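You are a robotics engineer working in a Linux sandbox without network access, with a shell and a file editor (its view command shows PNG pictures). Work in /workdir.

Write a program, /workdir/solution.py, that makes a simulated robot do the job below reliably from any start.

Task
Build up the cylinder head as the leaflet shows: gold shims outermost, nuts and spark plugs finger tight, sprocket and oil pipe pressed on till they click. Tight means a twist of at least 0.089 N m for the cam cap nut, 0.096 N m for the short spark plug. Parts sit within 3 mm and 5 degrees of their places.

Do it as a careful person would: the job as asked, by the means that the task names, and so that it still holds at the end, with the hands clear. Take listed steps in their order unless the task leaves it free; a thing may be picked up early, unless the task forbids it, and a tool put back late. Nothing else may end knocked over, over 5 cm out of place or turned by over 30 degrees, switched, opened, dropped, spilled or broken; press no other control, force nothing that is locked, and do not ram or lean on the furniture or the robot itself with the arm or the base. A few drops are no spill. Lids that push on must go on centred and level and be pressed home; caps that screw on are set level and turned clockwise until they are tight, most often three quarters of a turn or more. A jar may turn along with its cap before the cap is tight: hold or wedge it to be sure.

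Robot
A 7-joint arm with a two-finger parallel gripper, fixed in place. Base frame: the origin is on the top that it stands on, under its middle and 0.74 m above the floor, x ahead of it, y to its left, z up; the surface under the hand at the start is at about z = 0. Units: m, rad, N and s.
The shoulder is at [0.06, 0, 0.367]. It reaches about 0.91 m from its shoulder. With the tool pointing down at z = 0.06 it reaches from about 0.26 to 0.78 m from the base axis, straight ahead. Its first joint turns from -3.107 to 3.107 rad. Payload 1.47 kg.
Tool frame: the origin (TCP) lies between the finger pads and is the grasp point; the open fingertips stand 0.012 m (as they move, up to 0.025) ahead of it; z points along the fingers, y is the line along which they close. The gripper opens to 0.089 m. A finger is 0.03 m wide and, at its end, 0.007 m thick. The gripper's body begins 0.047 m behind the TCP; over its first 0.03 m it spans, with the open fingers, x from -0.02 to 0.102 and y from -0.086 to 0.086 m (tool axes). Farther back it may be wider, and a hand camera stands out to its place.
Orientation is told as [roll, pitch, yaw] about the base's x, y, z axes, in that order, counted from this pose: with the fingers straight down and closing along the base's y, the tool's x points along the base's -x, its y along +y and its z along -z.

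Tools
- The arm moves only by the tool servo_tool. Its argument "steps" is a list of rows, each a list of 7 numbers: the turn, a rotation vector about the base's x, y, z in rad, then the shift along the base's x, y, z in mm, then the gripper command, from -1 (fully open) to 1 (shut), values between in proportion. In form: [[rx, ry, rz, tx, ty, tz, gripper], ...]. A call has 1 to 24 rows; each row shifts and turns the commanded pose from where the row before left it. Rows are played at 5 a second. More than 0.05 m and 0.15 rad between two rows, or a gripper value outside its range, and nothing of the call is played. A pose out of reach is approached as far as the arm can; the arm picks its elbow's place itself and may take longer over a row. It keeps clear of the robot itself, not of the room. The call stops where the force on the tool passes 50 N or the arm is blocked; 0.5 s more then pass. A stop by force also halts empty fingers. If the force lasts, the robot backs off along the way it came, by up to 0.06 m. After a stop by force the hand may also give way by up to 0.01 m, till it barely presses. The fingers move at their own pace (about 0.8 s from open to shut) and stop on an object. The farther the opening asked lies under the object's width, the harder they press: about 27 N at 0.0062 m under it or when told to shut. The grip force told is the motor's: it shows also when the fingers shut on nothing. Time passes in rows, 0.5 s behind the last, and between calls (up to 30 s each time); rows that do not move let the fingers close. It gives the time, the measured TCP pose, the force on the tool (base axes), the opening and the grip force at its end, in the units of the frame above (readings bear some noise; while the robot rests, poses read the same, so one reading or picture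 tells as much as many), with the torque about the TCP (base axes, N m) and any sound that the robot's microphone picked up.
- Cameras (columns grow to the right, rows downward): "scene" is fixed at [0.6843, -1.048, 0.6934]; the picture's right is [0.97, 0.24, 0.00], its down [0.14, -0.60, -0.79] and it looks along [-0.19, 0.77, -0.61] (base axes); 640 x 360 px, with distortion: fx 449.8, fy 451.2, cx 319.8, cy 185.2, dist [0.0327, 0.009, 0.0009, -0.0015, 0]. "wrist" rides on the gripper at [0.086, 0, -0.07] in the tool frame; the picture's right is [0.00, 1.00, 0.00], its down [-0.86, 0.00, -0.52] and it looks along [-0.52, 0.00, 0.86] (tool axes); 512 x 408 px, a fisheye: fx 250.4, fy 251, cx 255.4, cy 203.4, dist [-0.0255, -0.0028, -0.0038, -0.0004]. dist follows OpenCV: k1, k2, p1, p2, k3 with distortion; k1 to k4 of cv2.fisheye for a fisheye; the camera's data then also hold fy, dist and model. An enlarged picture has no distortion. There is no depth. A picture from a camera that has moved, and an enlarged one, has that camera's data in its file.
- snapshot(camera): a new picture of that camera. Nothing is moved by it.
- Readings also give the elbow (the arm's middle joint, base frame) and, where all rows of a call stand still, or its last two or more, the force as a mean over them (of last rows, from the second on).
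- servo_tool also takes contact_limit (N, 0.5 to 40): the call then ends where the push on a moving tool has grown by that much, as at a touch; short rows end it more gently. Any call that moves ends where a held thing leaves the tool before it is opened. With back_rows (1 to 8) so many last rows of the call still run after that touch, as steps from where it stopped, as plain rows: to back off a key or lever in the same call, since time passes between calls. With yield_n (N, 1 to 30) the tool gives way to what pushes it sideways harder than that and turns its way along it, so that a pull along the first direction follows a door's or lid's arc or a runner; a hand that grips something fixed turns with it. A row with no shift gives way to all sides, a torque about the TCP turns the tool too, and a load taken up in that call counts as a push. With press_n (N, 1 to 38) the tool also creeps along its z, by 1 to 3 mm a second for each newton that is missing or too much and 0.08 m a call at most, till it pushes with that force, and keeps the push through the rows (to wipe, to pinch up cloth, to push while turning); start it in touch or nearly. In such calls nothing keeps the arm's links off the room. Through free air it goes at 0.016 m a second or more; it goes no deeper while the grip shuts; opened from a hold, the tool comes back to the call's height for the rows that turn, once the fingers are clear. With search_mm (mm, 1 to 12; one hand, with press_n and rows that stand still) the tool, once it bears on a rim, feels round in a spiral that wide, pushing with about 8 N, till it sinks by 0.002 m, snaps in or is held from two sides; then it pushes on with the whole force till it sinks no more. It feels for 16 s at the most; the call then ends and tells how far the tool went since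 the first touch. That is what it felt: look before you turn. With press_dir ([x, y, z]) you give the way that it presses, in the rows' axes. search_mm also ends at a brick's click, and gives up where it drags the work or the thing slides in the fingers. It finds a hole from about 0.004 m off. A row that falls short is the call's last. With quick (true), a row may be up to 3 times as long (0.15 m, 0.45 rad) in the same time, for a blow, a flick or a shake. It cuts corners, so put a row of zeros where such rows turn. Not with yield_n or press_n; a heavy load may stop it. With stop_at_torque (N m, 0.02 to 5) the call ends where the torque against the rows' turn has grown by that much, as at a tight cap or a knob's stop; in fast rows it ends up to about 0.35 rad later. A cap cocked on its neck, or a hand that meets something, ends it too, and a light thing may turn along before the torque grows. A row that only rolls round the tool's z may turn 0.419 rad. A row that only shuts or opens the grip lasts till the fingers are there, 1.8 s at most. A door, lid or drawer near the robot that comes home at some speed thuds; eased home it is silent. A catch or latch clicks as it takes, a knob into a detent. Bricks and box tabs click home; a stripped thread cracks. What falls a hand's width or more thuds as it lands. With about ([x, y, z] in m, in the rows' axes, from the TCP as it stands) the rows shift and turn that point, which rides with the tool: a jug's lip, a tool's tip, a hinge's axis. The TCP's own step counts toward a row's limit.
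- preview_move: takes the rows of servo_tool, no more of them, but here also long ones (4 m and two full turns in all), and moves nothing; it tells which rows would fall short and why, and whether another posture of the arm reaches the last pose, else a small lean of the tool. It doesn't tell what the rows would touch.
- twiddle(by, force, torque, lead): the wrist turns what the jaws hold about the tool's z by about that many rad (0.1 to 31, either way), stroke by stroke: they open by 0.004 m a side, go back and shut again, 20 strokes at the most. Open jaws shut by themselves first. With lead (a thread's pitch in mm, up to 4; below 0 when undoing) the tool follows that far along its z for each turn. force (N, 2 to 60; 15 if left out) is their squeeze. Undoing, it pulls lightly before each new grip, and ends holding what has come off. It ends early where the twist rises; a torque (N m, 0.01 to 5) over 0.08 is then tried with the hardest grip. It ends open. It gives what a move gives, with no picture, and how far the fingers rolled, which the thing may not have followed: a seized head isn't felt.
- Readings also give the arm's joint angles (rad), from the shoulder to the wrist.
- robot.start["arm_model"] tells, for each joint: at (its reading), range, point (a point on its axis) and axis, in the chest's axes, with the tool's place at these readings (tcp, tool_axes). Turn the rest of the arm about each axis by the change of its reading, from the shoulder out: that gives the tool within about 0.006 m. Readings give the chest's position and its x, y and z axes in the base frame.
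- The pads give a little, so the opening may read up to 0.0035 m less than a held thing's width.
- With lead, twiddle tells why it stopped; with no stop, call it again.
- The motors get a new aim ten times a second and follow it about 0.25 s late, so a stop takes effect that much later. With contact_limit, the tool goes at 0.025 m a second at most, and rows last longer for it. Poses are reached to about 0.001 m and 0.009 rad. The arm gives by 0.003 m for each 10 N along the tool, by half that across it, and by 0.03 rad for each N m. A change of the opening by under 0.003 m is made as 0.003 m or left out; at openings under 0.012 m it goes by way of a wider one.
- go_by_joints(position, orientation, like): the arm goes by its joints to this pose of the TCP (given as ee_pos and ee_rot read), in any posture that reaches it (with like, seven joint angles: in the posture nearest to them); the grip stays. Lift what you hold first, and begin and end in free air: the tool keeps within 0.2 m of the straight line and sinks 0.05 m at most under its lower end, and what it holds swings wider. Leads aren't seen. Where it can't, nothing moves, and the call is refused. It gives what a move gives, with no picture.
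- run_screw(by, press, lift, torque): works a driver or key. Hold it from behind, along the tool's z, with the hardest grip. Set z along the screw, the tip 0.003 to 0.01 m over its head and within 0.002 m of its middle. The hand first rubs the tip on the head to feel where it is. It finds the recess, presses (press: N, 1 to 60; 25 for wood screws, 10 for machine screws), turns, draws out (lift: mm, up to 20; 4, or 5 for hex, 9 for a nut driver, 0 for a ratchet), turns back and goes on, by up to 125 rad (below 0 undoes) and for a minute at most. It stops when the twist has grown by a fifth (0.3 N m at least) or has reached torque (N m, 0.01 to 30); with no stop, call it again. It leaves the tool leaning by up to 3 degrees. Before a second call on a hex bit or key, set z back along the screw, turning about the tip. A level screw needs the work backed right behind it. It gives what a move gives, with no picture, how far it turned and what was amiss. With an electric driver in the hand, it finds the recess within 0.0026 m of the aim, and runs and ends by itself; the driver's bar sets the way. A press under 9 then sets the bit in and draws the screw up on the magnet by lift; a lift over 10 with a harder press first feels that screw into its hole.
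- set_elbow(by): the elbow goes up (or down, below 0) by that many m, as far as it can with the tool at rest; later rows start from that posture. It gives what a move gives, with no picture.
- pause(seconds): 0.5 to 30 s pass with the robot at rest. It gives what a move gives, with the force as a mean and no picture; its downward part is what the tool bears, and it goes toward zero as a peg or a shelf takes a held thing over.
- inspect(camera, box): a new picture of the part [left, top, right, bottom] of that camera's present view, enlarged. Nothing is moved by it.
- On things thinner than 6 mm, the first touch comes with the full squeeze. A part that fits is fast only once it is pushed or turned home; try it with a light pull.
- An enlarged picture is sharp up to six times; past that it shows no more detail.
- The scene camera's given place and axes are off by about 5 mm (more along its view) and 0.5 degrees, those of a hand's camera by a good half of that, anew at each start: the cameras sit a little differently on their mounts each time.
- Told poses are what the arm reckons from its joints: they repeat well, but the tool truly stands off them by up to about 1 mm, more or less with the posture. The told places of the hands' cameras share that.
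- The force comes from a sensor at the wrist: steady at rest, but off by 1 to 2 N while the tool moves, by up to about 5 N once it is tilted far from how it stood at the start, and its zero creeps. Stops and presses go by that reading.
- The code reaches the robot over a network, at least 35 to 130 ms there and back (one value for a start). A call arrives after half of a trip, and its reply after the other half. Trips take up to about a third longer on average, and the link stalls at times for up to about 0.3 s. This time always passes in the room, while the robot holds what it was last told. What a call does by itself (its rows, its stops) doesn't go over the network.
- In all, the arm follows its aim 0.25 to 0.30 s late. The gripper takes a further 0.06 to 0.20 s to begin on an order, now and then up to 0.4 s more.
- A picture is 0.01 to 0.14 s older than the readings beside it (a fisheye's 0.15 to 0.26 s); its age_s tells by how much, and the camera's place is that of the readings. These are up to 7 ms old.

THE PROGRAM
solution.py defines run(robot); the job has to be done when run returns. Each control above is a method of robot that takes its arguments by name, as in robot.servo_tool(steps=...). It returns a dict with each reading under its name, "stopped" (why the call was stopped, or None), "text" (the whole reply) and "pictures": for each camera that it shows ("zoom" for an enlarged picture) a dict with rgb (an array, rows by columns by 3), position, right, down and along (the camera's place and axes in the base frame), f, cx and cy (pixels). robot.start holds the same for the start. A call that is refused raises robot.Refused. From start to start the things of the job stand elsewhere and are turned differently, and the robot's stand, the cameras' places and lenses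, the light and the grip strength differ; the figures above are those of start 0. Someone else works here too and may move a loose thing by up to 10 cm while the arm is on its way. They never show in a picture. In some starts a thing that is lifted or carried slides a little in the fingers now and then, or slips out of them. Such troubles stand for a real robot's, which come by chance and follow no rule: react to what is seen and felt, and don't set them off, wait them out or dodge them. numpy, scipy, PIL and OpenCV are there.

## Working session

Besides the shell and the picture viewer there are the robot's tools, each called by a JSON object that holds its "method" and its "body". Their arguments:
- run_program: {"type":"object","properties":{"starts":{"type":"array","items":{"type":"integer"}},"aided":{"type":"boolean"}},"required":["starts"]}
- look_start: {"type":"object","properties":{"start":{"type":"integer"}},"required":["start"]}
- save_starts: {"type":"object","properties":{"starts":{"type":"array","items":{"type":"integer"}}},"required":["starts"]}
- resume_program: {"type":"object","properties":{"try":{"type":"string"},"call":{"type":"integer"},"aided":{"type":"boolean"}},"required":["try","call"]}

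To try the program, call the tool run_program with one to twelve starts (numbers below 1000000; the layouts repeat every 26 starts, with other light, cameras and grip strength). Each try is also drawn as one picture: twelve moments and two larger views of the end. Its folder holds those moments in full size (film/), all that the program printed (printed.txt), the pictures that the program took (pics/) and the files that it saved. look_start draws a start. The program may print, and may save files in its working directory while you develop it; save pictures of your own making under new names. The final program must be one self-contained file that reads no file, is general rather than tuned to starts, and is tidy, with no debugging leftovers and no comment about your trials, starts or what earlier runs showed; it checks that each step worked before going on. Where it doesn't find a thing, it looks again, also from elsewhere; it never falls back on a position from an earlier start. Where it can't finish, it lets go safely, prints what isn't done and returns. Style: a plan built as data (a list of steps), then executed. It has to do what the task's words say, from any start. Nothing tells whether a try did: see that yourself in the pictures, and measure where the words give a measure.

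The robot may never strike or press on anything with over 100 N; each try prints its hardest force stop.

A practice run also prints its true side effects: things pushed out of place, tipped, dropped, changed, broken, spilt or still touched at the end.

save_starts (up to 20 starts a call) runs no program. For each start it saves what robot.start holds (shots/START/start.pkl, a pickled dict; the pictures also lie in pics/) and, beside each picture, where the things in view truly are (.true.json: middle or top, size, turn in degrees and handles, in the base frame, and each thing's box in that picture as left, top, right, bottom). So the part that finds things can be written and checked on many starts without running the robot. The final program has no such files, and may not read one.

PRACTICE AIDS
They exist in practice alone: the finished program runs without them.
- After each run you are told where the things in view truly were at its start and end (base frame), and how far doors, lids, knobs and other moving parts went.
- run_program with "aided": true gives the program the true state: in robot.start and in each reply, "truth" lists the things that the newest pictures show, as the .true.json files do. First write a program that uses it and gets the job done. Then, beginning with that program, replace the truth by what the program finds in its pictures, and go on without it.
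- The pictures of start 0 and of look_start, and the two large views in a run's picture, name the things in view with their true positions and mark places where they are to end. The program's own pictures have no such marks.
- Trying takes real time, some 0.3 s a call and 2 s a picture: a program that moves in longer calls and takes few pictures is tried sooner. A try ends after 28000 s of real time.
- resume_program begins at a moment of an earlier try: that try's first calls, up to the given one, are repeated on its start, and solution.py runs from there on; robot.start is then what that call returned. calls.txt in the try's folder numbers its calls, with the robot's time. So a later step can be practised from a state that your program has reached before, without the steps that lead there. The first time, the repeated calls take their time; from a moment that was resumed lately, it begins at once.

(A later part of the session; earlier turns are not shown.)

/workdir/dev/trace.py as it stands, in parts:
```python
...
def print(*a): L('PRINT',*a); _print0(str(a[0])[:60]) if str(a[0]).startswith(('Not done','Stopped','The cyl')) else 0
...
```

{"method": "run_program", "body": {"starts": [16,17,19,21], "aided": true}}

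```text
start 16: the program ran to its end; ended at 1745 s after 640 calls; force stops 0; side effects: none; picture: runs/028_start16/film.png
truly, at the start (base frame, m): bucket tappet middle [0.447, 0.122, 0.027], turned 180.0 degrees; gold valve shim middle [0.385, 0.075, 0.025], turned 90.0 degrees; bucket tappet middle [0.195, 0.062, 0.027], turned -64.0 degrees; blue valve shim middle [0.385, 0.122, 0.025], turned 90.0 degrees; bucket tappet middle [0.513, 0.37, 0.013], turned 91.0 degrees; blue valve shim middle [0.385, 0.216, 0.025], turned 90.0 degrees; bucket tappet middle [0.328, 0.199, 0.027], turned -16.0 degrees; gold valve shim middle [0.385, 0.169, 0.025], turned 90.0 degrees; twin camshaft middle [0.227, 0.399, 0.075], turned -179.0 degrees; cam bearing cap middle [0.254, 0.21, 0.025], turned 77.0 degrees; cam bearing cap middle [0.25, 0.491, 0.025], turned 0.0 degrees; thrust spacer middle [0.355, 0.605, 0.035], turned -180.0 degrees; cam cap nut middle [0.279, 0.105, 0.022], turned -163.0 degrees; cam cap nut middle [0.261, 0.072, 0.022], turned 57.0 degrees; cam cap nut middle [0.472, 0.287, 0.022], turned 142.0 degrees; cam cap nut middle [0.279, 0.307, 0.022], turned -99.0 degrees
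truly, at the end (base frame, m): bucket tappet middle [0.358, 0.302, 0.075], turned -106.0 degrees; gold valve shim middle [0.358, 0.301, 0.088], turned 163.0 degrees; bucket tappet middle [0.358, 0.458, 0.075], turned -112.0 degrees; bucket tappet middle [0.358, 0.402, 0.075], turned -173.0 degrees; bucket tappet middle [0.358, 0.358, 0.075], turned 41.0 degrees; twin camshaft middle [0.358, 0.398, 0.103], turned 0.0 degrees; cam bearing cap middle [0.358, 0.43, 0.112], turned 90.0 degrees; cam bearing cap middle [0.358, 0.329, 0.112], turned -90.0 degrees; thrust spacer middle [0.358, 0.488, 0.102], turned 0.0 degrees; cam cap nut middle [0.335, 0.33, 0.125], turned -92.0 degrees; cam cap nut middle [0.381, 0.43, 0.125], turned 165.0 degrees; cam cap nut middle [0.381, 0.33, 0.125], turned -92.0 degrees; cam cap nut middle [0.335, 0.43, 0.125], turned -137.0 degrees; cam sprocket middle [0.358, 0.501, 0.103], turned 0.0 degrees; copper oil pipe middle [0.323, 0.38, 0.095], turned 90.0 degrees; short spark plug middle [0.422, 0.33, 0.085], turned -174.0 degrees
The cylinder head is built up.

start 17: the program ran to its end; ended at 429 s after 265 calls; force stops 0; side effects: none; picture: runs/028_start17/film.png
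truly, at the start (base frame, m): bucket tappet middle [0.194, -0.502, 0.027], turned -55.0 degrees; gold valve shim middle [0.385, -0.675, 0.025], turned 90.0 degrees; bucket tappet middle [0.452, -0.507, 0.027], turned -34.0 degrees; blue valve shim middle [0.385, -0.628, 0.025], turned 90.0 degrees; bucket tappet middle [0.508, -0.406, 0.013], turned 89.0 degrees; blue valve shim middle [0.385, -0.534, 0.025], turned 90.0 degrees; bucket tappet middle [0.501, -0.508, 0.012], turned -57.0 degrees; gold valve shim middle [0.385, -0.581, 0.025], turned 90.0 degrees; twin camshaft middle [0.227, -0.351, 0.075], turned -102.0 degrees; cam bearing cap middle [0.189, -0.591, 0.02], turned 73.0 degrees; cam bearing cap middle [0.275, -0.541, 0.025], turned -146.0 degrees; thrust spacer middle [0.355, -0.145, 0.035], turned -180.0 degrees; cam cap nut middle [0.348, -0.68, 0.022], turned 94.0 degrees; cam cap nut middle [0.299, -0.69, 0.022], turned -26.0 degrees; cam cap nut middle [0.484, -0.669, 0.022], turned -25.0 degrees; cam cap nut middle [0.248, -0.228, 0.022], turned -172.0 degrees
truly, at the end (base frame, m): bucket tappet middle [0.358, -0.348, 0.075], turned -73.0 degrees; gold valve shim middle [0.358, -0.448, 0.088], turned 28.0 degrees; bucket tappet middle [0.358, -0.392, 0.075], turned -65.0 degrees; blue valve shim middle [0.358, -0.392, 0.088], turned 61.0 degrees; bucket tappet middle [0.358, -0.292, 0.075], turned -136.0 degrees; blue valve shim middle [0.358, -0.347, 0.088], turned 61.0 degrees; bucket tappet middle [0.358, -0.448, 0.075], turned -135.0 degrees; gold valve shim middle [0.358, -0.292, 0.088], turned -119.0 degrees; twin camshaft middle [0.227, -0.351, 0.075], turned 0.0 degrees; cam bearing cap middle [0.189, -0.591, 0.02], turned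 73.0 degrees; cam bearing cap middle [0.275, -0.541, 0.025], turned -146.0 degrees; thrust spacer middle [0.355, -0.145, 0.035], turned 0.0 degrees; cam cap nut middle [0.348, -0.68, 0.022], turned 94.0 degrees; cam cap nut middle [0.299, -0.69, 0.022], turned -26.0 degrees; cam cap nut middle [0.484, -0.669, 0.022], turned -25.0 degrees; cam cap nut middle [0.248, -0.228, 0.022], turned -172.0 degrees
DEV CRASH

start 19: the program ran to its end; ended at 1589 s after 600 calls; force stops 0; side effects: none; picture: runs/028_start19/film.png
truly, at the start (base frame, m): bucket tappet middle [0.317, 0.25, 0.027], turned -110.0 degrees; gold valve shim middle [0.435, 0.075, 0.025], turned 90.0 degrees; bucket tappet middle [0.528, 0.28, 0.027], turned 141.0 degrees; blue valve shim middle [0.435, 0.122, 0.025], turned 90.0 degrees; bucket tappet middle [0.555, 0.211, 0.012], turned -60.0 degrees; blue valve shim middle [0.435, 0.216, 0.025], turned 90.0 degrees; bucket tappet middle [0.257, 0.233, 0.027], turned 134.0 degrees; gold valve shim middle [0.435, 0.169, 0.025], turned 90.0 degrees; twin camshaft middle [0.277, 0.399, 0.075], turned -73.0 degrees; cam bearing cap middle [0.216, 0.049, 0.019], turned -79.0 degrees; cam bearing cap middle [0.325, 0.166, 0.025], turned -103.0 degrees; thrust spacer middle [0.405, 0.605, 0.035], turned -180.0 degrees; cam cap nut middle [0.324, 0.09, 0.022], turned -91.0 degrees; cam cap nut middle [0.374, 0.041, 0.022], turned 71.0 degrees; cam cap nut middle [0.518, 0.431, 0.022], turned 146.0 degrees; cam cap nut middle [0.534, 0.32, 0.022], turned -108.0 degrees
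truly, at the end (base frame, m): bucket tappet middle [0.408, 0.302, 0.075], turned -108.0 degrees; gold valve shim middle [0.408, 0.302, 0.088], turned 163.0 degrees; bucket tappet middle [0.408, 0.358, 0.075], turned -160.0 degrees; bucket tappet middle [0.407, 0.402, 0.075], turned -150.0 degrees; bucket tappet middle [0.407, 0.458, 0.075], turned -179.0 degrees; twin camshaft middle [0.407, 0.398, 0.103], turned 0.0 degrees; cam bearing cap middle [0.408, 0.43, 0.112], turned -90.0 degrees; cam bearing cap middle [0.407, 0.329, 0.112], turned -90.0 degrees; thrust spacer middle [0.407, 0.488, 0.102], turned 0.0 degrees; cam cap nut middle [0.43, 0.43, 0.125], turned 28.0 degrees; cam cap nut middle [0.385, 0.33, 0.125], turned -151.0 degrees; cam cap nut middle [0.384, 0.43, 0.125], turned -77.0 degrees; cam cap nut middle [0.431, 0.33, 0.125], turned 27.0 degrees; cam sprocket middle [0.407, 0.501, 0.103], turned 0.0 degrees; copper oil pipe middle [0.372, 0.38, 0.095], turned 90.0 degrees; short spark plug middle [0.472, 0.33, 0.085], turned -174.0 degrees
The cylinder head is built up.

start 21: the program ran to its end; ended at 1779 s after 702 calls; force stops 0; side effects: none; picture: runs/028_start21/film.png
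truly, at the start (base frame, m): bucket tappet middle [0.329, -0.087, 0.013], turned -179.0 degrees; gold valve shim middle [0.485, -0.025, 0.025], turned 90.0 degrees; bucket tappet middle [0.543, 0.053, 0.027], turned -148.0 degrees; blue valve shim middle [0.485, 0.022, 0.025], turned 90.0 degrees; bucket tappet middle [0.521, 0.411, 0.027], turned 86.0 degrees; blue valve shim middle [0.485, 0.116, 0.025], turned 90.0 degrees; bucket tappet middle [0.351, 0.175, 0.027], turned -64.0 degrees; gold valve shim middle [0.485, 0.069, 0.025], turned 90.0 degrees; twin camshaft middle [0.327, 0.299, 0.075], turned -109.0 degrees; cam bearing cap middle [0.295, 0.114, 0.025], turned 101.0 degrees; cam bearing cap middle [0.571, -0.05, 0.025], turned -139.0 degrees; thrust spacer middle [0.455, 0.505, 0.035], turned -180.0 degrees; cam cap nut middle [0.442, -0.052, 0.022], turned 137.0 degrees; cam cap nut middle [0.374, 0.021, 0.022], turned 32.0 degrees; cam cap nut middle [0.604, 0.119, 0.007], turned -82.0 degrees; cam cap nut middle [0.291, 0.296, 0.022], turned 95.0 degrees
truly, at the end (base frame, m): bucket tappet middle [0.458, 0.258, 0.075], turned -73.0 degrees; blue valve shim middle [0.458, 0.301, 0.088], turned -128.0 degrees; bucket tappet middle [0.458, 0.302, 0.075], turned 117.0 degrees; bucket tappet middle [0.458, 0.202, 0.075], turned 52.0 degrees; twin camshaft middle [0.458, 0.298, 0.103], turned -1.0 degrees; cam bearing cap middle [0.458, 0.23, 0.112], turned 90.0 degrees; cam bearing cap middle [0.458, 0.33, 0.112], turned 90.0 degrees; thrust spacer middle [0.458, 0.389, 0.102], turned 0.0 degrees; cam cap nut middle [0.435, 0.23, 0.125], turned -109.0 degrees; cam cap nut middle [0.481, 0.23, 0.125], turned 133.0 degrees; cam cap nut middle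 [0.435, 0.33, 0.125], turned 27.0 degrees; cam cap nut middle [0.481, 0.33, 0.125], turned 148.0 degrees; cam sprocket middle [0.458, 0.401, 0.103], turned 0.0 degrees; copper oil pipe middle [0.423, 0.28, 0.095], turned 90.0 degrees; short spark plug middle [0.522, 0.23, 0.085], turned -173.0 degrees; short spark plug middle [0.522, 0.33, 0.085], turned -129.0 degrees
The cylinder head is built up.
```

```bash
cd /workdir; tail -30 runs/028_start17/log.txt | cut -c1-200; for s in 16 19 21; do echo "== $s"; grep "PRINT\|unwind\|hardest\|push False\|left the\|DOWN\|END\|Trace\|heard\|rose" runs/028_start$s/log.txt | cut -c1-230 | awk 'NR<=30'; done
```

```text
    ~~~~~~~~~~~~~~~~^^^^^^^^^^^^^^^^^^^^
  File "solution.py", line 1868, in carry_out
    if not self.persist(step, self.work_on, self.is_done):
           ~~~~~~~~~~~~^^^^^^^^^^^^^^^^^^^^^^^^^^^^^^^^^^
  File "solution.py", line 1856, in persist
    work(step)
    ~~~~^^^^^^
  File "solution.py", line 1883, in work_on
    part = step.part or self.scout.loose_part(step.kind)
                        ~~~~~~~~~~~~~~~~~~~~~^^^^^^^^^^^
  File "solution.py", line 1413, in loose_part
    if part.looks or self.verify(part):
                     ~~~~~~~~~~~^^^^^^
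  File "solution.py", line 1441, in verify
    there = self.examine(part)
  File "solution.py", line 2180, in w
    try: r=orig(s,*a,**k); return r
           ~~~~^^^^^^^^^^
  File "solution.py", line 1460, in examine
    fit, edges = max(((fit, edge_support(kind.shape, fit.pose, views, others)) for fit in fits), key=merit)
                 ~~~^^^^^^^^^^^^^^^^^^^^^^^^^^^^^^^^^^^^^^^^^^^^^^^^^^^^^^^^^^^^^^^^^^^^^^^^^^^^^^^^^^^^^^^
  File "solution.py", line 1453, in merit
    return sum(fit.evidence for fit in fits) - 0.3 * kind.shape.girth * (not is_stable(kind, fits[0].pose, bench.head, others))
                                                                             ~~~~~~~~~^^^^^^^^^^^^^^^^^^^^^^^^^^^^^^^^^^^^^^^^
  File "solution.py", line 1081, in is_stable
    return ((kind.ups @ T[2, :3]).max() > 0.9994 or np.ptp(ground(apply(inv(head), points))) > 0
             ~~~~~~~~~^~~~~~~~~~
ValueError: matmul: Input operand 1 has a mismatch in its core dimension 0, with gufunc signature (n?,k),(k,m?)->(n?,m?) (size 3 is different from 0)

 429.2 END real 638s
== 16
 118.9   push False gap 2.8 aside 1.7 F (0.6,2.4,-0.9)
 160.1 PRINT tappet at (-22, 0): the fingers did not get it
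 197.3 PLAN tappet at (22, 0) (-10.4,-155.8,13.6)z0.00 DOWN c2.4 w27 -19/0 o37 > 50/0 o37 at (-287.5,-75.5,49.5) 12s
 277.6   unwind -2.00 0.52 1.91 2.84 -0.28 1.04 0.68
 758.1    said ['fingers rolled: 17.541', 'strokes: 8', 'stopped: the twist at the wrist rose to the torque asked for'] at (-50.9,-23.3,147.6) F (0.1,0.3,0.6) w21.3
 765.5 PLAN nut at (-50, 23) (-308.7,97.1,21.0)z1.00 DOWN c1.4 w13 -10/0 o23 > -9/0 o23 at (-284.1,-103.5,45.7) 3s
 946.7    said ['fingers rolled: 17.977', 'strokes: 8', 'stopped: the twist at the wrist rose to the torque asked for'] at (-50.9,23.1,148.3) F (0.4,0.3,0.3) w21.3
 953.2 PLAN nut at (50, -23) (-73.2,78.7,21.4)z1.00 DOWN c1.7 w13 -19/0 o23 > -10/0 o23 at (-375.0,-88.0,31.8) 2s
1145.0    said ['fingers rolled: 17.087', 'strokes: 8', 'stopped: the twist at the wrist rose to the torque asked for'] at (49.1,-22.4,150.5) F (0.8,0.6,0.8) w21.3
1311.6    said ['fingers rolled: 17.087', 'strokes: 8', 'stopped: the twist at the wrist rose to the torque asked for'] at (49.2,23.5,149.1) F (0.4,0.5,0.9) w21.3
1371.2    said ['heard: snap'] at (114.4,0.8,116.2) F (4.2,-0.8,-2.4) w54.9
1406.4    said ['heard: snap'] at (0.4,34.7,147.0) F (-7.0,5.3,21.5) w0.0
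1418.0 PLAN plug at (-50, -64) (204.6,-169.4,9.7)z-0.03 DOWN c1.7 w12 28/0 o22 > 20/0 o22 at (-390.0,-119.8,30.5) 1s
1592.0    said ['fingers rolled: 5.777', 'strokes: 4', 'stopped: the twist at the wrist rose to the torque asked for'] at (-51.4,-63.4,106.6) F (0.4,0.1,0.4) w18.5
1742.1    said ['fingers rolled: 5.777', 'strokes: 4', 'stopped: the twist at the wrist rose to the torque asked for'] at (48.9,-63.9,114.8) F (0.6,0.4,0.1) w17.9
1744.9 PRINT The cylinder head is built up.
1744.9 END real 2573s
== 19
 176.6   unwind 2.55 -0.36 -1.90 2.53 -0.08 0.86 0.75
 558.9    said ['fingers rolled: 17.069', 'strokes: 8', 'stopped: the twist at the wrist rose to the torque asked for'] at (-49.8,-24.6,146.6) F (0.2,0.1,0.3) w21.2
 737.5    said ['fingers rolled: 0.017', 'strokes: 2', 'stopped: the twist at the wrist rose to the torque asked for'] at (-50.3,22.4,147.0) F (0.2,-0.1,0.4) w21.2
 900.5    said ['fingers rolled: 17.087', 'strokes: 8', 'stopped: the twist at the wrist rose to the torque asked for'] at (50.0,-23.3,149.0) F (0.7,0.1,0.9) w21.2
 906.5 PLAN nut at (50, 23) (51.0,-110.5,21.5)z1.00 DOWN c1.6 w13 0/0 o23 > 0/0 o23 at (144.5,104.5,43.0) 2s
1090.6    said ['fingers rolled: 17.069', 'strokes: 8', 'stopped: the twist at the wrist rose to the torque asked for'] at (49.4,22.8,150.3) F (0.4,0.3,0.5) w21.2
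1145.1    said ['heard: snap'] at (115.7,0.3,116.2) F (3.4,0.4,-1.2) w54.7
1177.9    said ['heard: snap'] at (0.9,33.9,147.0) F (-6.9,5.9,21.4) w0.0
1188.9 PLAN plug at (-50, -64) (102.1,-141.2,15.3)z0.27 DOWN c2.3 w10 -5/1 o18 > 9/0 o20 at (-430.5,-1.2,31.6) 10s
1230.0 PLAN plug at (-50, -64) (166.3,-79.0,23.9)z0.02 DOWN c3.4 w12 -11/-14 o17 > -10/0 o22 at (-171.1,130.6,49.6) 10s
1286.5   unwind -0.49 0.26 0.32 2.61 2.48 0.23 0.21
1419.9    said ['fingers rolled: 5.777', 'strokes: 4', 'stopped: the twist at the wrist rose to the torque asked for'] at (-49.6,-64.7,112.8) F (-0.2,0.4,0.9) w18.0
1450.5   unwind 2.60 -0.44 -2.24 3.13 -0.13 -0.58 2.29
1586.6    said ['fingers rolled: 5.76', 'strokes: 4', 'stopped: the twist at the wrist rose to the torque asked for'] at (50.2,-64.4,110.1) F (-0.2,0.4,1.2) w18.4
1589.2 PRINT The cylinder head is built up.
1589.2 END real 2351s
== 21
 176.0 PLAN tappet at (78, 0) (-368.5,125.9,13.5)z0.00 DOWN c2.4 w27 -19/0 o37 > 60/0 o37 at (-240.1,-71.4,45.8) 21s
 198.8   unwind 1.62 -0.29 -2.22 2.75 0.14 0.41 0.86
 290.9    said ['heard: thud', 'stopped in row 5: the held thing left the tool; the commanded pose is now the measured one'] at (-235.4,-25.8,177.6) F (-0.5,-0.3,-0.7) w0.0
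 290.9 PRINT blue shim at (-22, 0): stopped on the way
 355.6 PRINT blue shim at (22, 0): the fingers did not get it
 484.5    said ['heard: thud', 'stopped in row 4: the held thing left the tool; the commanded pose is now the measured one'] at (-291.8,-103.1,149.1) F (-0.1,-0.5,-0.3) w0.0
 484.5 PRINT cap at (50, 0): stopped on the way
 695.0    said ['fingers rolled: 17.087', 'strokes: 8', 'stopped: the twist at the wrist rose to the torque asked for'] at (-49.9,-22.9,147.1) F (0.3,-0.1,-0.5) w21.1
 859.5    said ['fingers rolled: 17.087', 'strokes: 8', 'stopped: the twist at the wrist rose to the torque asked for'] at (-50.0,23.3,151.6) F (0.2,-0.7,-0.9) w20.4
1023.0    said ['fingers rolled: 17.0', 'strokes: 8', 'stopped: the twist at the wrist rose to the torque asked for'] at (49.9,-22.0,151.7) F (0.1,-0.3,-1.1) w21.1
1186.2    said ['fingers rolled: 17.069', 'strokes: 8', 'stopped: the twist at the wrist rose to the torque asked for'] at (50.5,23.7,147.7) F (-0.3,-0.9,-1.1) w21.1
1233.2    said ['heard: snap'] at (119.7,1.3,117.3) F (3.2,-2.0,-5.1) w54.8
1266.1    said ['heard: snap'] at (0.2,34.1,146.9) F (-6.0,5.6,19.6) w0.0
1277.1 PLAN plug at (-50, -64) (-13.2,84.1,25.4)z0.00 DOWN c3.0 w13 0/14 o23 > 0/0 o23 at (-427.9,-100.3,33.0) 12s
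1329.0   unwind 0.42 0.54 -0.63 2.54 2.95 0.75 -2.70
1334.5    said ['heard: thud', 'stopped in row 1: the held thing left the tool; the commanded pose is now the measured one'] at (-410.3,-39.7,204.4) F (0.6,-0.5,-1.1) w0.0
1345.3 PRINT plug at (-50, -64): it slipped out of the fingers
1360.6 PRINT plug at (-50, -64): it is not on its seat
1400.8 PLAN plug at (-50, -64) (273.4,137.4,23.5)z0.07 DOWN c2.3 w23 -6/0 o33 > -9/0 o33 at (-420.3,-101.3,32.7) 9s
1441.2 PLAN plug at (-50, -64) (-403.2,-20.7,9.5)z-0.01 DOWN c1.2 w12 0/0 o22 > 0/0 o22 at (-420.1,56.7,30.0) 13s
1628.8    said ['fingers rolled: 6.336', 'strokes: 5', 'stopped: the twist at the wrist rose to the torque asked for'] at (-49.1,-64.3,114.0) F (0.7,-0.5,-1.7) w18.1
1776.0    said ['fingers rolled: 5.777', 'strokes: 4', 'stopped: the twist at the wrist rose to the torque asked for'] at (50.5,-63.6,109.8) F (0.9,-1.0,-1.9) w18.5
1778.7 PRINT The cylinder head is built up.
1778.7 END real 2556s
```

View /workdir/runs/028_start16/film.png

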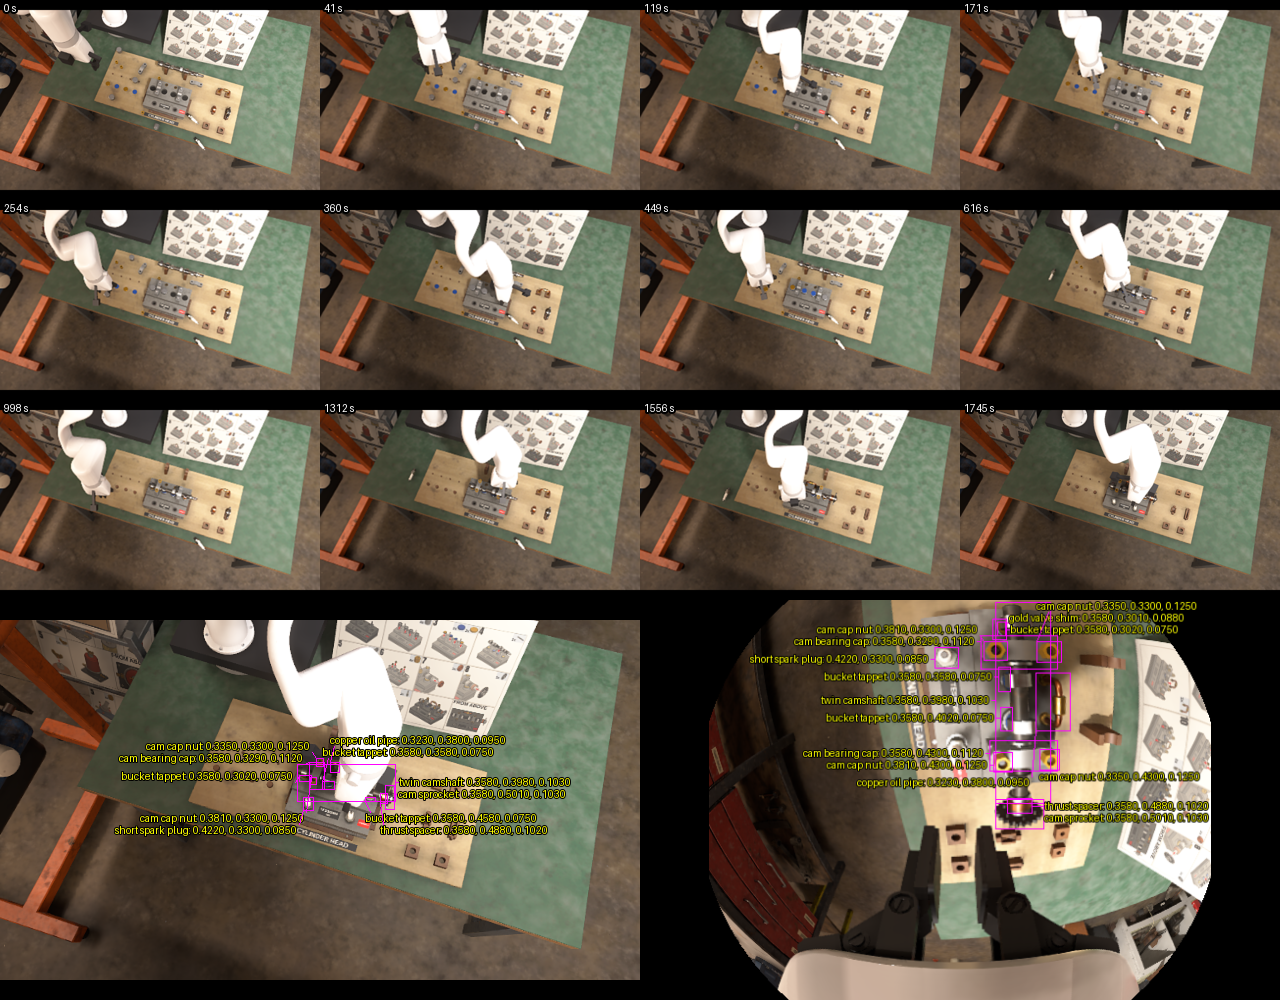

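```bash
cd /workdir; grep -n "camshaft" runs/028_start17/log.txt | cut -c1-200; awk '/PLAN camshaft/{f=1} /Traceback/{f=0} f' runs/028_start17/log.txt | cut -c1-200; ls runs/028_start17/ov | tail -5; awk '$1>1318 && $1<1401' runs/028_start21/log.txt | cut -c1-200; awk '$1>100 && $1<165' runs/028_start16/log.txt | cut -c1-200;  awk '$1>335 && $1<365' runs/028_start21/log.txt | cut -c1-200; diff <(sed 's/ [0-9]*s / /; s/ [0-9]*s$//' /tmp/t40_old.txt | grep -c NONE) <(grep -c NONE /tmp/t40_new.txt); grep "NONE\|NOSCREW\|missing" /tmp/t40_new.txt | cut -c1-200
```

```text
100: 407.2 PLAN camshaft at (0, 0) (19.0,131.6,75.1)z0.00 seat c0.0 w17 0/0 o27 > 0/0 o27 at (0.0,0.0,121.7) 0s
102: 424.0 PRINT camshaft at (0, 0): the fingers did not get it
103: 429.2 examine camshaft None (18.5,131.6,75.0)z-0.00 moved (0.0,0.0,0.0) ev 380 310 357 es 450/0.66  TRUE-est(1.0,0.3,-0.0) t90
 407.2 PLAN camshaft at (0, 0) (19.0,131.6,75.1)z0.00 seat c0.0 w17 0/0 o27 > 0/0 o27 at (0.0,0.0,121.7) 0s
 417.1   track True 0.65 len1108 moved (-0.5,-0.0,-0.1)  TRUE-est(1.0,0.3,-0.0) t90
 424.0 PRINT camshaft at (0, 0): the fingers did not get it
 429.2 examine camshaft None (18.5,131.6,75.0)z-0.00 moved (0.0,0.0,0.0) ev 380 310 357 es 450/0.66  TRUE-est(1.0,0.3,-0.0) t90
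082_seat.jpg
083_gauge.jpg
084_track.jpg
085_examine.jpg
086_examine.jpg
1323.2   track True 0.73 len320 moved (-0.0,0.2,0.0) 
1327.7   grip w11.5 0.56 dhand(0.1,0.2,0.0) (0.2,0.0,0.0) 
1329.0   unwind 0.42 0.54 -0.63 2.54 2.95 0.75 -2.70
1334.5    said ['heard: thud', 'stopped in row 1: the held thing left the tool; the commanded pose is now the measured one'] at (-410.3,-39.7,204.4) F (0.6,-0.5,-1.1) w0.0
1341.4   unwound -0.26 -0.08 -0.03 2.08 -0.00 1.14 -0.06 12.4s
1345.3 PRINT plug at (-50, -64): it slipped out of the fingers
1360.6   verify  dropped 0
1360.6 stock  shims ['g', 'g', 'b', 'b'] 1s
1360.6   gauge views 0 best 0.12 head 0.77/0.90/0.79 LOST
1360.6 PRINT plug at (-50, -64): it is not on its seat
1381.1   verify  dropped 0
1381.1 stock plug(-403,-19,7 z-0.0) plug(273,140,22 z-0.1) shims ['g', 'g', 'b', 'b'] 12s
1400.8 examine plug True (273.4,137.4,23.5)z0.07 moved (3.1,0.1,1.1) ev 83 75 102 132 24 -12 es 83/0.59 113/0.65 115/0.66 129/0.69 -20/0.35 -30/0.33 
1400.8 PLAN plug at (-50, -64) (273.4,137.4,23.5)z0.07 DOWN c2.3 w23 -6/0 o33 > -9/0 o33 at (-420.3,-101.3,32.7) 9s
 101.2    said ['stopped in row 3: TOUCH'] at (-78.6,0.3,111.5) F (-0.9,0.2,-0.4) w26.8
 118.9    said ['the tool went since the first touch: [-0.0002, -0.0011, 0.0026]'] at (-79.6,0.4,104.8) F (0.6,2.4,-0.9) w26.8
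 118.9   push False gap 2.8 aside 1.7 F (0.6,2.4,-0.9)
 123.4   seat 0.70/0.87 slid (-0.1,-0.0,0.4) dhand(0.0,-0.0,0.1) (-0.0,0.0,0.0) head 0.81 (-1.0,0.0,-0.0) off (1.0,-0.9,27.4)  TRUE-est(0.6,1.2,0.6) t3
 125.1   seat 0.64/0.79 slid (-0.5,-0.0,2.2) dhand(-0.6,-0.0,2.2) (-0.0,4.5,-0.0) head 0.81 (-0.8,0.1,-0.1) off (-1.0,0.8,14.8)  TRUE-est(1.4,0.4,3.3) t3
 126.6   seat 0.83/0.83 slid (-0.0,0.0,0.0) dhand(0.0,0.0,0.0) (0.0,-0.0,-0.0) head 0.81 (-0.7,0.2,-0.1) off (0.4,1.3,16.7)  TRUE-est(0.9,0.8,2.4) t2
 131.3   push True gap -0.6 aside 1.4 F (-1.4,-2.0,0.7)
 133.5   gauge views 1 best 0.90 head 0.79 gap -0.2 aside 0.0  TRUE-est(-0.4,0.4,0.2) t0
 142.5 examine tappet True (-318.4,162.6,26.6)z1.00 moved (-0.6,-0.6,-0.4) ev 106 97 42 43 -63 -72 es 142/0.84 145/0.84 9/0.43 28/0.51 -23/0.31 -39/0.28  TRUE-est(0.0,0.8,0.4) t0
 142.5 PLAN tappet at (-22, 0) (-318.4,162.6,26.6)z1.00 seat c1.3 w27 -20/0 o37 > -20/0 o35 at (-18.8,-0.0,107.5) 12s
 152.9   track True 0.83 len244 moved (0.1,-0.0,0.0)  TRUE-est(-0.1,0.8,0.4) t0
 160.1 PRINT tappet at (-22, 0): the fingers did not get it
 347.9   track True 0.50 len75 moved (-0.1,0.7,0.0)  TRUE-est(0.6,0.5,-0.1) t0
 355.6 PRINT blue shim at (22, 0): the fingers did not get it
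 362.6 examine blue shim True (-248.6,-12.3,17.0)z1.00 moved (-15.6,11.5,-8.2) ev -35 40 25 34 33 50 es -7/0.33 21/0.63 3/0.44 21/0.66 22/0.68 48/0.99  TRUE-est(1.1,0.9,0.0) t0
 362.6 PLAN blue shim at (22, 0) (-248.6,-12.3,17.0)z1.00 seat c1.1 w22 0/0 o30 > 0/0 o30 at (12.5,-5.5,114.1) 2s
5 plug at (50, -64) missing
6 nut at (50, 23) missing
13 nut at (50, 23) missing
```

```bash
cd /workdir; awk '$0 ~ /41[5-9]\.|42[0-5]\./' runs/028_start17/calls.txt | cut -c1-260 | tail -14; awk '$1>416 && $1<425' runs/028_start17/joints.txt; echo; awk '$1>152 && $1<161' runs/028_start16/joints.txt; echo;  awk '$1>347 && $1<356' runs/028_start21/joints.txt; awk '$1>150 && $1<200' runs/028_start16/log.txt | cut -c1-200
```

```text
254 415.6 s servo_tool
255 417.1 s servo_tool
256 417.2 s inspect
257 418.2 s servo_tool
258 420.5 s servo_tool
259 421.8 s servo_tool
260 423.1 s servo_tool
261 424.0 s servo_tool
262 425.7 s servo_tool
263 425.9 s inspect
417.1 (227.0,-371.9,133.5) -0.90 0.18 -0.24 2.48 0.10 0.48 0.35 [0.114, -0.088, 0.6458]
418.2 (227.0,-371.7,133.4) -0.90 0.18 -0.24 2.48 0.10 0.48 0.35 [0.114, -0.088, 0.6458]
420.5 (227.4,-371.8,91.4) -0.96 0.31 -0.16 2.48 0.14 0.36 0.32 [0.1321, -0.1181, 0.6311]
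421.8 (227.3,-372.4,92.1) -0.97 0.31 -0.16 2.48 0.15 0.36 0.32 [0.1309, -0.118, 0.6309]
423.1 (227.4,-372.3,92.1) -0.95 0.31 -0.17 2.48 0.13 0.36 0.33 [0.1319, -0.1181, 0.6312]
424.0 (227.0,-371.9,133.2) -0.92 0.18 -0.22 2.48 0.07 0.48 0.38 [0.1129, -0.0881, 0.6462]

152.9 (193.4,60.6,98.8) 0.98 -0.25 -0.69 3.06 -0.28 0.65 0.24 [0.0701, -0.0451, 0.661]
154.0 (193.3,60.6,98.9) 0.98 -0.25 -0.69 3.06 -0.28 0.65 0.24 [0.0701, -0.0451, 0.661]
156.3 (193.4,61.0,57.9) 1.14 0.09 -0.64 3.04 0.26 0.40 -0.11 [0.117, 0.0501, 0.655]
157.6 (193.2,60.8,57.7) 1.14 0.09 -0.64 3.04 0.26 0.40 -0.11 [0.118, 0.0499, 0.6549]
159.1 (193.2,60.8,57.7) 1.14 0.09 -0.64 3.04 0.26 0.40 -0.11 [0.118, 0.0499, 0.6549]
160.1 (193.6,60.7,98.7) 1.06 -0.27 -0.80 3.06 -0.34 0.66 0.28 [0.073, -0.0552, 0.6589]

347.9 (497.6,15.6,87.8) -0.15 0.57 0.27 2.00 -0.39 0.98 -0.76 [0.261, -0.0161, 0.5861]
348.8 (497.5,15.5,88.1) -0.15 0.57 0.27 2.01 -0.39 0.97 -0.76 [0.261, -0.0161, 0.5861]
351.1 (489.8,19.5,48.0) -0.13 0.65 0.25 2.02 -0.43 0.89 -0.72 [0.279, -0.0141, 0.569]
352.3 (491.4,22.2,53.8) -0.13 0.65 0.26 2.01 -0.42 0.90 -0.73 [0.2771, -0.014, 0.5711]
354.8 (489.5,24.4,56.5) -0.13 0.64 0.27 2.01 -0.41 0.92 -0.74 [0.2761, -0.0149, 0.5712]
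355.6 (497.0,16.1,87.8) -0.14 0.57 0.27 2.01 -0.39 0.96 -0.76 [0.2599, -0.0151, 0.587]
 152.9   track True 0.83 len244 moved (0.1,-0.0,0.0)  TRUE-est(-0.1,0.8,0.4) t0
 160.1 PRINT tappet at (-22, 0): the fingers did not get it
 165.6 examine tappet True (-182.1,29.5,26.7)z1.00 moved (-0.3,-0.1,-0.3) ev 135 132 44 28 24 112 es 170/0.93 170/0.93 10/0.44 -22/0.33 -27/0.32 163/0.91  TRUE-est(0.7,0.9,0.3) t0
 165.6 PLAN tappet at (-22, 0) (-182.1,29.5,26.7)z1.00 seat c0.1 w27 0/0 o37 > 0/0 o37 at (-22.0,-0.0,105.0) 1s
 170.3   track True 0.93 len241 moved (0.1,-0.1,0.0)  TRUE-est(0.6,1.0,0.3) t0
 175.2   grip w26.8 0.84 dhand(-0.9,0.3,-0.1) (-0.1,-0.1,0.0)  TRUE-est(0.2,0.4,0.2) t0
 180.5   seat 0.87/0.88 slid (-0.4,-0.0,0.4) dhand(0.0,-0.0,0.0) (-0.0,-0.0,-0.0) head 0.81 (-0.6,0.2,-0.0) off (0.4,-0.1,26.8)  TRUE-est(-0.2,0.2,0.3) t1
 182.1   seat 0.86/0.86 slid (-0.4,-0.0,0.4) dhand(0.0,-0.0,0.0) (-0.0,-0.0,-0.0) head 0.80 (-0.7,-0.0,0.0) off (0.8,0.1,17.4)  TRUE-est(-0.4,0.2,0.6) t1
 186.8   push True gap -0.3 aside 0.3 F (0.0,0.6,0.5)
 189.0   gauge views 1 best 0.86 head 0.77 gap -0.2 aside 0.1  TRUE-est(-0.5,0.5,0.2) t0
 197.3 examine tappet True (-10.4,-155.8,13.6)z0.00 moved (-2.8,-0.8,0.1) ev 109 108 49 30 114 73 es 105/0.82 104/0.82 6/0.42 -6/0.38 92/0.77 39/0.62  TRUE-est(-0.1,1.2,-0.6) t90
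 197.3 ASIDE tappet at (22, 0) (-10.4,-155.8,13.6)z0.00 c2.4 w27 -19/0 to (-287.5,-75.5,49.5)
 197.3 PLAN tappet at (22, 0) (-10.4,-155.8,13.6)z0.00 DOWN c2.4 w27 -19/0 o37 > 50/0 o37 at (-287.5,-75.5,49.5) 12s
```

```bash
cd /workdir; grep -c "grip w" runs/02[0-8]*/log.txt | awk -F: '{s+=$2} END{print s}'; grep -B2 -H "did not get it" runs/0*/log.txt | cut -c1-170 | sed 's/runs\///; s/\/log.txt//' | grep -v "^--" | tail -30; grep -n "157.6" runs/028_start16/calls.txt; cat > solution.py <<'E'
def run(robot):
    print({k:v for k,v in robot.start.items() if k in('t','opening','gripper_force','text','contact_force')})
    for i in range(2):
        r=robot.servo_tool(steps=[[0,0,0,0,0,0,1]]); print(r['t'],r['opening'],r['gripper_force'])
    robot.snapshot(camera='wrist')
E
```

```text
469
020_start13- 152.4 PLAN tappet at (22, 0) (-287.9,-150.3,13.5)z-0.00 DOWN c8.8 w24 35/0 o34 > 4/0 o34 at (-150.2,98.9,49.4) 6s
020_start13- 163.9   track True 0.51 len123 moved (-0.1,0.9,-0.0)  TRUE-est(-1.1,-0.8,-0.5) t90
020_start13: 171.7 PRINT tappet at (22, 0): the fingers did not get it
020_start13- 244.3 PLAN tappet at (78, 0) (-288.1,-150.3,13.5)z-0.00 DOWN c9.5 w24 35/0 o34 > 4/0 o34 at (-155.6,95.8,47.0) 9s
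020_start13- 258.8   track True 0.53 len123 moved (0.6,-0.4,0.0)  TRUE-est(-0.6,-0.5,-0.5) t90
020_start13: 266.8 PRINT tappet at (78, 0): the fingers did not get it
021_start1- 106.3 PLAN tappet at (-22, 0) (-108.2,159.1,26.8)z1.00 seat c0.1 w27 0/0 o37 > 0/0 o37 at (-22.0,0.0,105.0) 1s
021_start1- 112.1   track True 0.82 len241 moved (0.4,0.8,0.0)  TRUE-est(0.3,0.1,0.2) t0
021_start1: 118.9 PRINT tappet at (-22, 0): the fingers did not get it
021_start4- 240.8   track True 0.99 len75 moved (-0.6,-0.9,0.0)  TRUE-est(0.2,-0.3,-0.0) t0
021_start4- 245.5    said ['stopped in row 1: the held thing left the tool; the commanded pose is now the measured one'] at (-259.7,-27.3,51.0) F (-0.0,0.2,1
021_start4: 247.5 PRINT blue shim at (-22, 0): the fingers did not get it
021_start4- 326.6 PLAN gold shim at (78, 0) (-211.0,-26.4,25.0)z1.00 seat c0.3 w22 0/0 o32 > 0/0 o30 at (78.0,0.0,114.1) 2s
021_start4- 333.9   track True 0.71 len75 moved (1.4,-2.1,-0.0)  TRUE-est(-0.3,-1.0,0.0) t0
021_start4: 340.8 PRINT gold shim at (78, 0): the fingers did not get it
028_start16- 142.5 PLAN tappet at (-22, 0) (-318.4,162.6,26.6)z1.00 seat c1.3 w27 -20/0 o37 > -20/0 o35 at (-18.8,-0.0,107.5) 12s
028_start16- 152.9   track True 0.83 len244 moved (0.1,-0.0,0.0)  TRUE-est(-0.1,0.8,0.4) t0
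028_start16: 160.1 PRINT tappet at (-22, 0): the fingers did not get it
028_start17- 407.2 PLAN camshaft at (0, 0) (19.0,131.6,75.1)z0.00 seat c0.0 w17 0/0 o27 > 0/0 o27 at (0.0,0.0,121.7) 0s
028_start17- 417.1   track True 0.65 len1108 moved (-0.5,-0.0,-0.1)  TRUE-est(1.0,0.3,-0.0) t90
028_start17: 424.0 PRINT camshaft at (0, 0): the fingers did not get it
028_start21- 333.4 PLAN blue shim at (22, 0) (-259.9,-28.7,25.1)z0.93 seat c1.1 w22 -18/-11 o30 > 0/0 o30 at (16.2,1.6,114.1) 22s
028_start21- 347.9   track True 0.50 len75 moved (-0.1,0.7,0.0)  TRUE-est(0.6,0.5,-0.1) t0
028_start21: 355.6 PRINT blue shim at (22, 0): the fingers did not get it
78:78 157.6 s servo_tool
```

{"method": "resume_program", "body": {"try": "028_start16", "call": 78, "aided": true}}

```text
start 16: the program ran to its end; ended at 160 s after 3 calls; force stops 0; side effects: none; picture: runs/029_start16/film.png
truly, at the start (base frame, m): bucket tappet middle [0.447, 0.122, 0.027], turned 180.0 degrees; gold valve shim middle [0.385, 0.075, 0.025], turned 90.0 degrees; bucket tappet middle [0.195, 0.062, 0.027], turned -64.0 degrees; blue valve shim middle [0.385, 0.122, 0.025], turned 90.0 degrees; bucket tappet middle [0.513, 0.37, 0.013], turned 91.0 degrees; blue valve shim middle [0.385, 0.216, 0.025], turned 90.0 degrees; bucket tappet middle [0.328, 0.199, 0.027], turned -16.0 degrees; gold valve shim middle [0.385, 0.169, 0.025], turned 90.0 degrees; twin camshaft middle [0.227, 0.399, 0.075], turned -179.0 degrees; cam bearing cap middle [0.254, 0.21, 0.025], turned 77.0 degrees; cam bearing cap middle [0.25, 0.491, 0.025], turned 0.0 degrees; thrust spacer middle [0.355, 0.605, 0.035], turned -180.0 degrees; cam cap nut middle [0.279, 0.105, 0.022], turned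 -163.0 degrees; cam cap nut middle [0.261, 0.072, 0.022], turned 57.0 degrees; cam cap nut middle [0.472, 0.287, 0.022], turned 142.0 degrees; cam cap nut middle [0.279, 0.307, 0.022], turned -99.0 degrees
truly, at the end (base frame, m): bucket tappet middle [0.358, 0.302, 0.075], turned -106.0 degrees; gold valve shim middle [0.385, 0.075, 0.025], turned 90.0 degrees; bucket tappet middle [0.217, 0.14, 0.027], turned -65.0 degrees; blue valve shim middle [0.385, 0.122, 0.025], turned 90.0 degrees; bucket tappet middle [0.513, 0.37, 0.013], turned 91.0 degrees; blue valve shim middle [0.385, 0.216, 0.025], turned 90.0 degrees; bucket tappet middle [0.328, 0.199, 0.027], turned -16.0 degrees; gold valve shim middle [0.385, 0.169, 0.025], turned 90.0 degrees; twin camshaft middle [0.227, 0.399, 0.075], turned -179.0 degrees; cam bearing cap middle [0.254, 0.21, 0.025], turned 77.0 degrees; cam bearing cap middle [0.25, 0.491, 0.025], turned 0.0 degrees; thrust spacer middle [0.355, 0.605, 0.035], turned -180.0 degrees; cam cap nut middle [0.279, 0.105, 0.022], turned -163.0 degrees; cam cap nut middle [0.261, 0.072, 0.022], turned 57.0 degrees; cam cap nut middle [0.472, 0.287, 0.022], turned 142.0 degrees; cam cap nut middle [0.279, 0.307, 0.022], turned -99.0 degrees
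{'text': "t: 157.6\nee_pos: [0.193, 0.0607, 0.0578]\nee_rot: [0.007, -0.356, -2.794]\ncontact_force: [-0.7, -0.6, 0.3]\nmean force: [-0.63, -0.61, 0.19]\nft_torque: [0.08, -0.11, -0.01]\nopening: 0.0\ngripper_force: 22.6\njoint angles: [1.136, 0.094, -0.637, 3.035, 0.258, 0.398, -0.113]\nelbow: [0.118, 0.05, 0.655]\njoints allow a turn about the tool's z of: [2.793, -2.967]\nchest position: [-0.0001, 0.0, 0.367]\nchest axes: [[1.0, 0.0, 0.0], [0.0, 1.0, 0.0], [0.0, 0.0, 1.0]]", 't': 157.6, 'contact_force': [-0.7, -0.6, 0.3], 'opening': 0.0, 'gripper_force': 22.6}
158.5 0.0 23.4
159.3 0.0 22.6
```

{"method": "resume_program", "body": {"try": "028_start17", "call": 259, "aided": true}}

```text
start 17: the program ran to its end; ended at 424 s after 3 calls; force stops 0; side effects: ch cam is still touched; picture: runs/030_start17/film.png
truly, at the start (base frame, m): bucket tappet middle [0.194, -0.502, 0.027], turned -55.0 degrees; gold valve shim middle [0.385, -0.675, 0.025], turned 90.0 degrees; bucket tappet middle [0.452, -0.507, 0.027], turned -34.0 degrees; blue valve shim middle [0.385, -0.628, 0.025], turned 90.0 degrees; bucket tappet middle [0.508, -0.406, 0.013], turned 89.0 degrees; blue valve shim middle [0.385, -0.534, 0.025], turned 90.0 degrees; bucket tappet middle [0.501, -0.508, 0.012], turned -57.0 degrees; gold valve shim middle [0.385, -0.581, 0.025], turned 90.0 degrees; twin camshaft middle [0.227, -0.351, 0.075], turned -102.0 degrees; cam bearing cap middle [0.189, -0.591, 0.02], turned 73.0 degrees; cam bearing cap middle [0.275, -0.541, 0.025], turned -146.0 degrees; thrust spacer middle [0.355, -0.145, 0.035], turned -180.0 degrees; cam cap nut middle [0.348, -0.68, 0.022], turned 94.0 degrees; cam cap nut middle [0.299, -0.69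, 0.022], turned -26.0 degrees; cam cap nut middle [0.484, -0.669, 0.022], turned -25.0 degrees; cam cap nut middle [0.248, -0.228, 0.022], turned -172.0 degrees
truly, at the end (base frame, m): bucket tappet middle [0.358, -0.348, 0.075], turned -73.0 degrees; gold valve shim middle [0.358, -0.448, 0.088], turned 28.0 degrees; bucket tappet middle [0.358, -0.392, 0.075], turned -65.0 degrees; blue valve shim middle [0.358, -0.392, 0.088], turned 61.0 degrees; blue valve shim middle [0.358, -0.347, 0.088], turned 61.0 degrees; bucket tappet middle [0.358, -0.448, 0.075], turned -135.0 degrees; gold valve shim middle [0.358, -0.292, 0.088], turned -119.0 degrees; twin camshaft middle [0.227, -0.351, 0.075], turned 0.0 degrees; cam bearing cap middle [0.189, -0.591, 0.02], turned 73.0 degrees; cam bearing cap middle [0.275, -0.541, 0.025], turned -146.0 degrees; thrust spacer middle [0.355, -0.145, 0.035], turned 0.0 degrees; cam cap nut middle [0.348, -0.68, 0.022], turned 94.0 degrees; cam cap nut middle [0.299, -0.69, 0.022], turned -26.0 degrees; cam cap nut middle [0.484, -0.669, 0.022], turned -25.0 degrees; cam cap nut middle [0.248, -0.228, 0.022], turned -172.0 degrees; cam sprocket middle [0.355, -0.08, 0.048], turned 0.0 degrees
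{'text': "t: 421.8\nee_pos: [0.2274, -0.3723, 0.092]\nee_rot: [-0.003, 0.002, 1.567]\ncontact_force: [2.3, 0.1, 0.4]\nmean force: [1.35, 0.09, 0.1]\nft_torque: [0.12, -0.03, 0.0]\nopening: 0.0247\ngripper_force: 27.8\njoint angles: [-0.967, 0.307, -0.162, 2.475, 0.147, 0.365, 0.316]\nelbow: [0.1309, -0.1181, 0.6308]\njoints allow a turn about the tool's z of: [3.491, -4.189]\nchest position: [-0.0002, 0.0, 0.367]\nchest axes: [[1.0, 0.0, 0.0], [0.0, 1.0, 0.0], [0.0, 0.0, 1.0]]", 't': 421.8, 'contact_force': [2.3, 0.1, 0.4], 'opening': 0.0247, 'gripper_force': 27.8}
422.6 0.0247 27.6
423.5 0.0247 27.9
```

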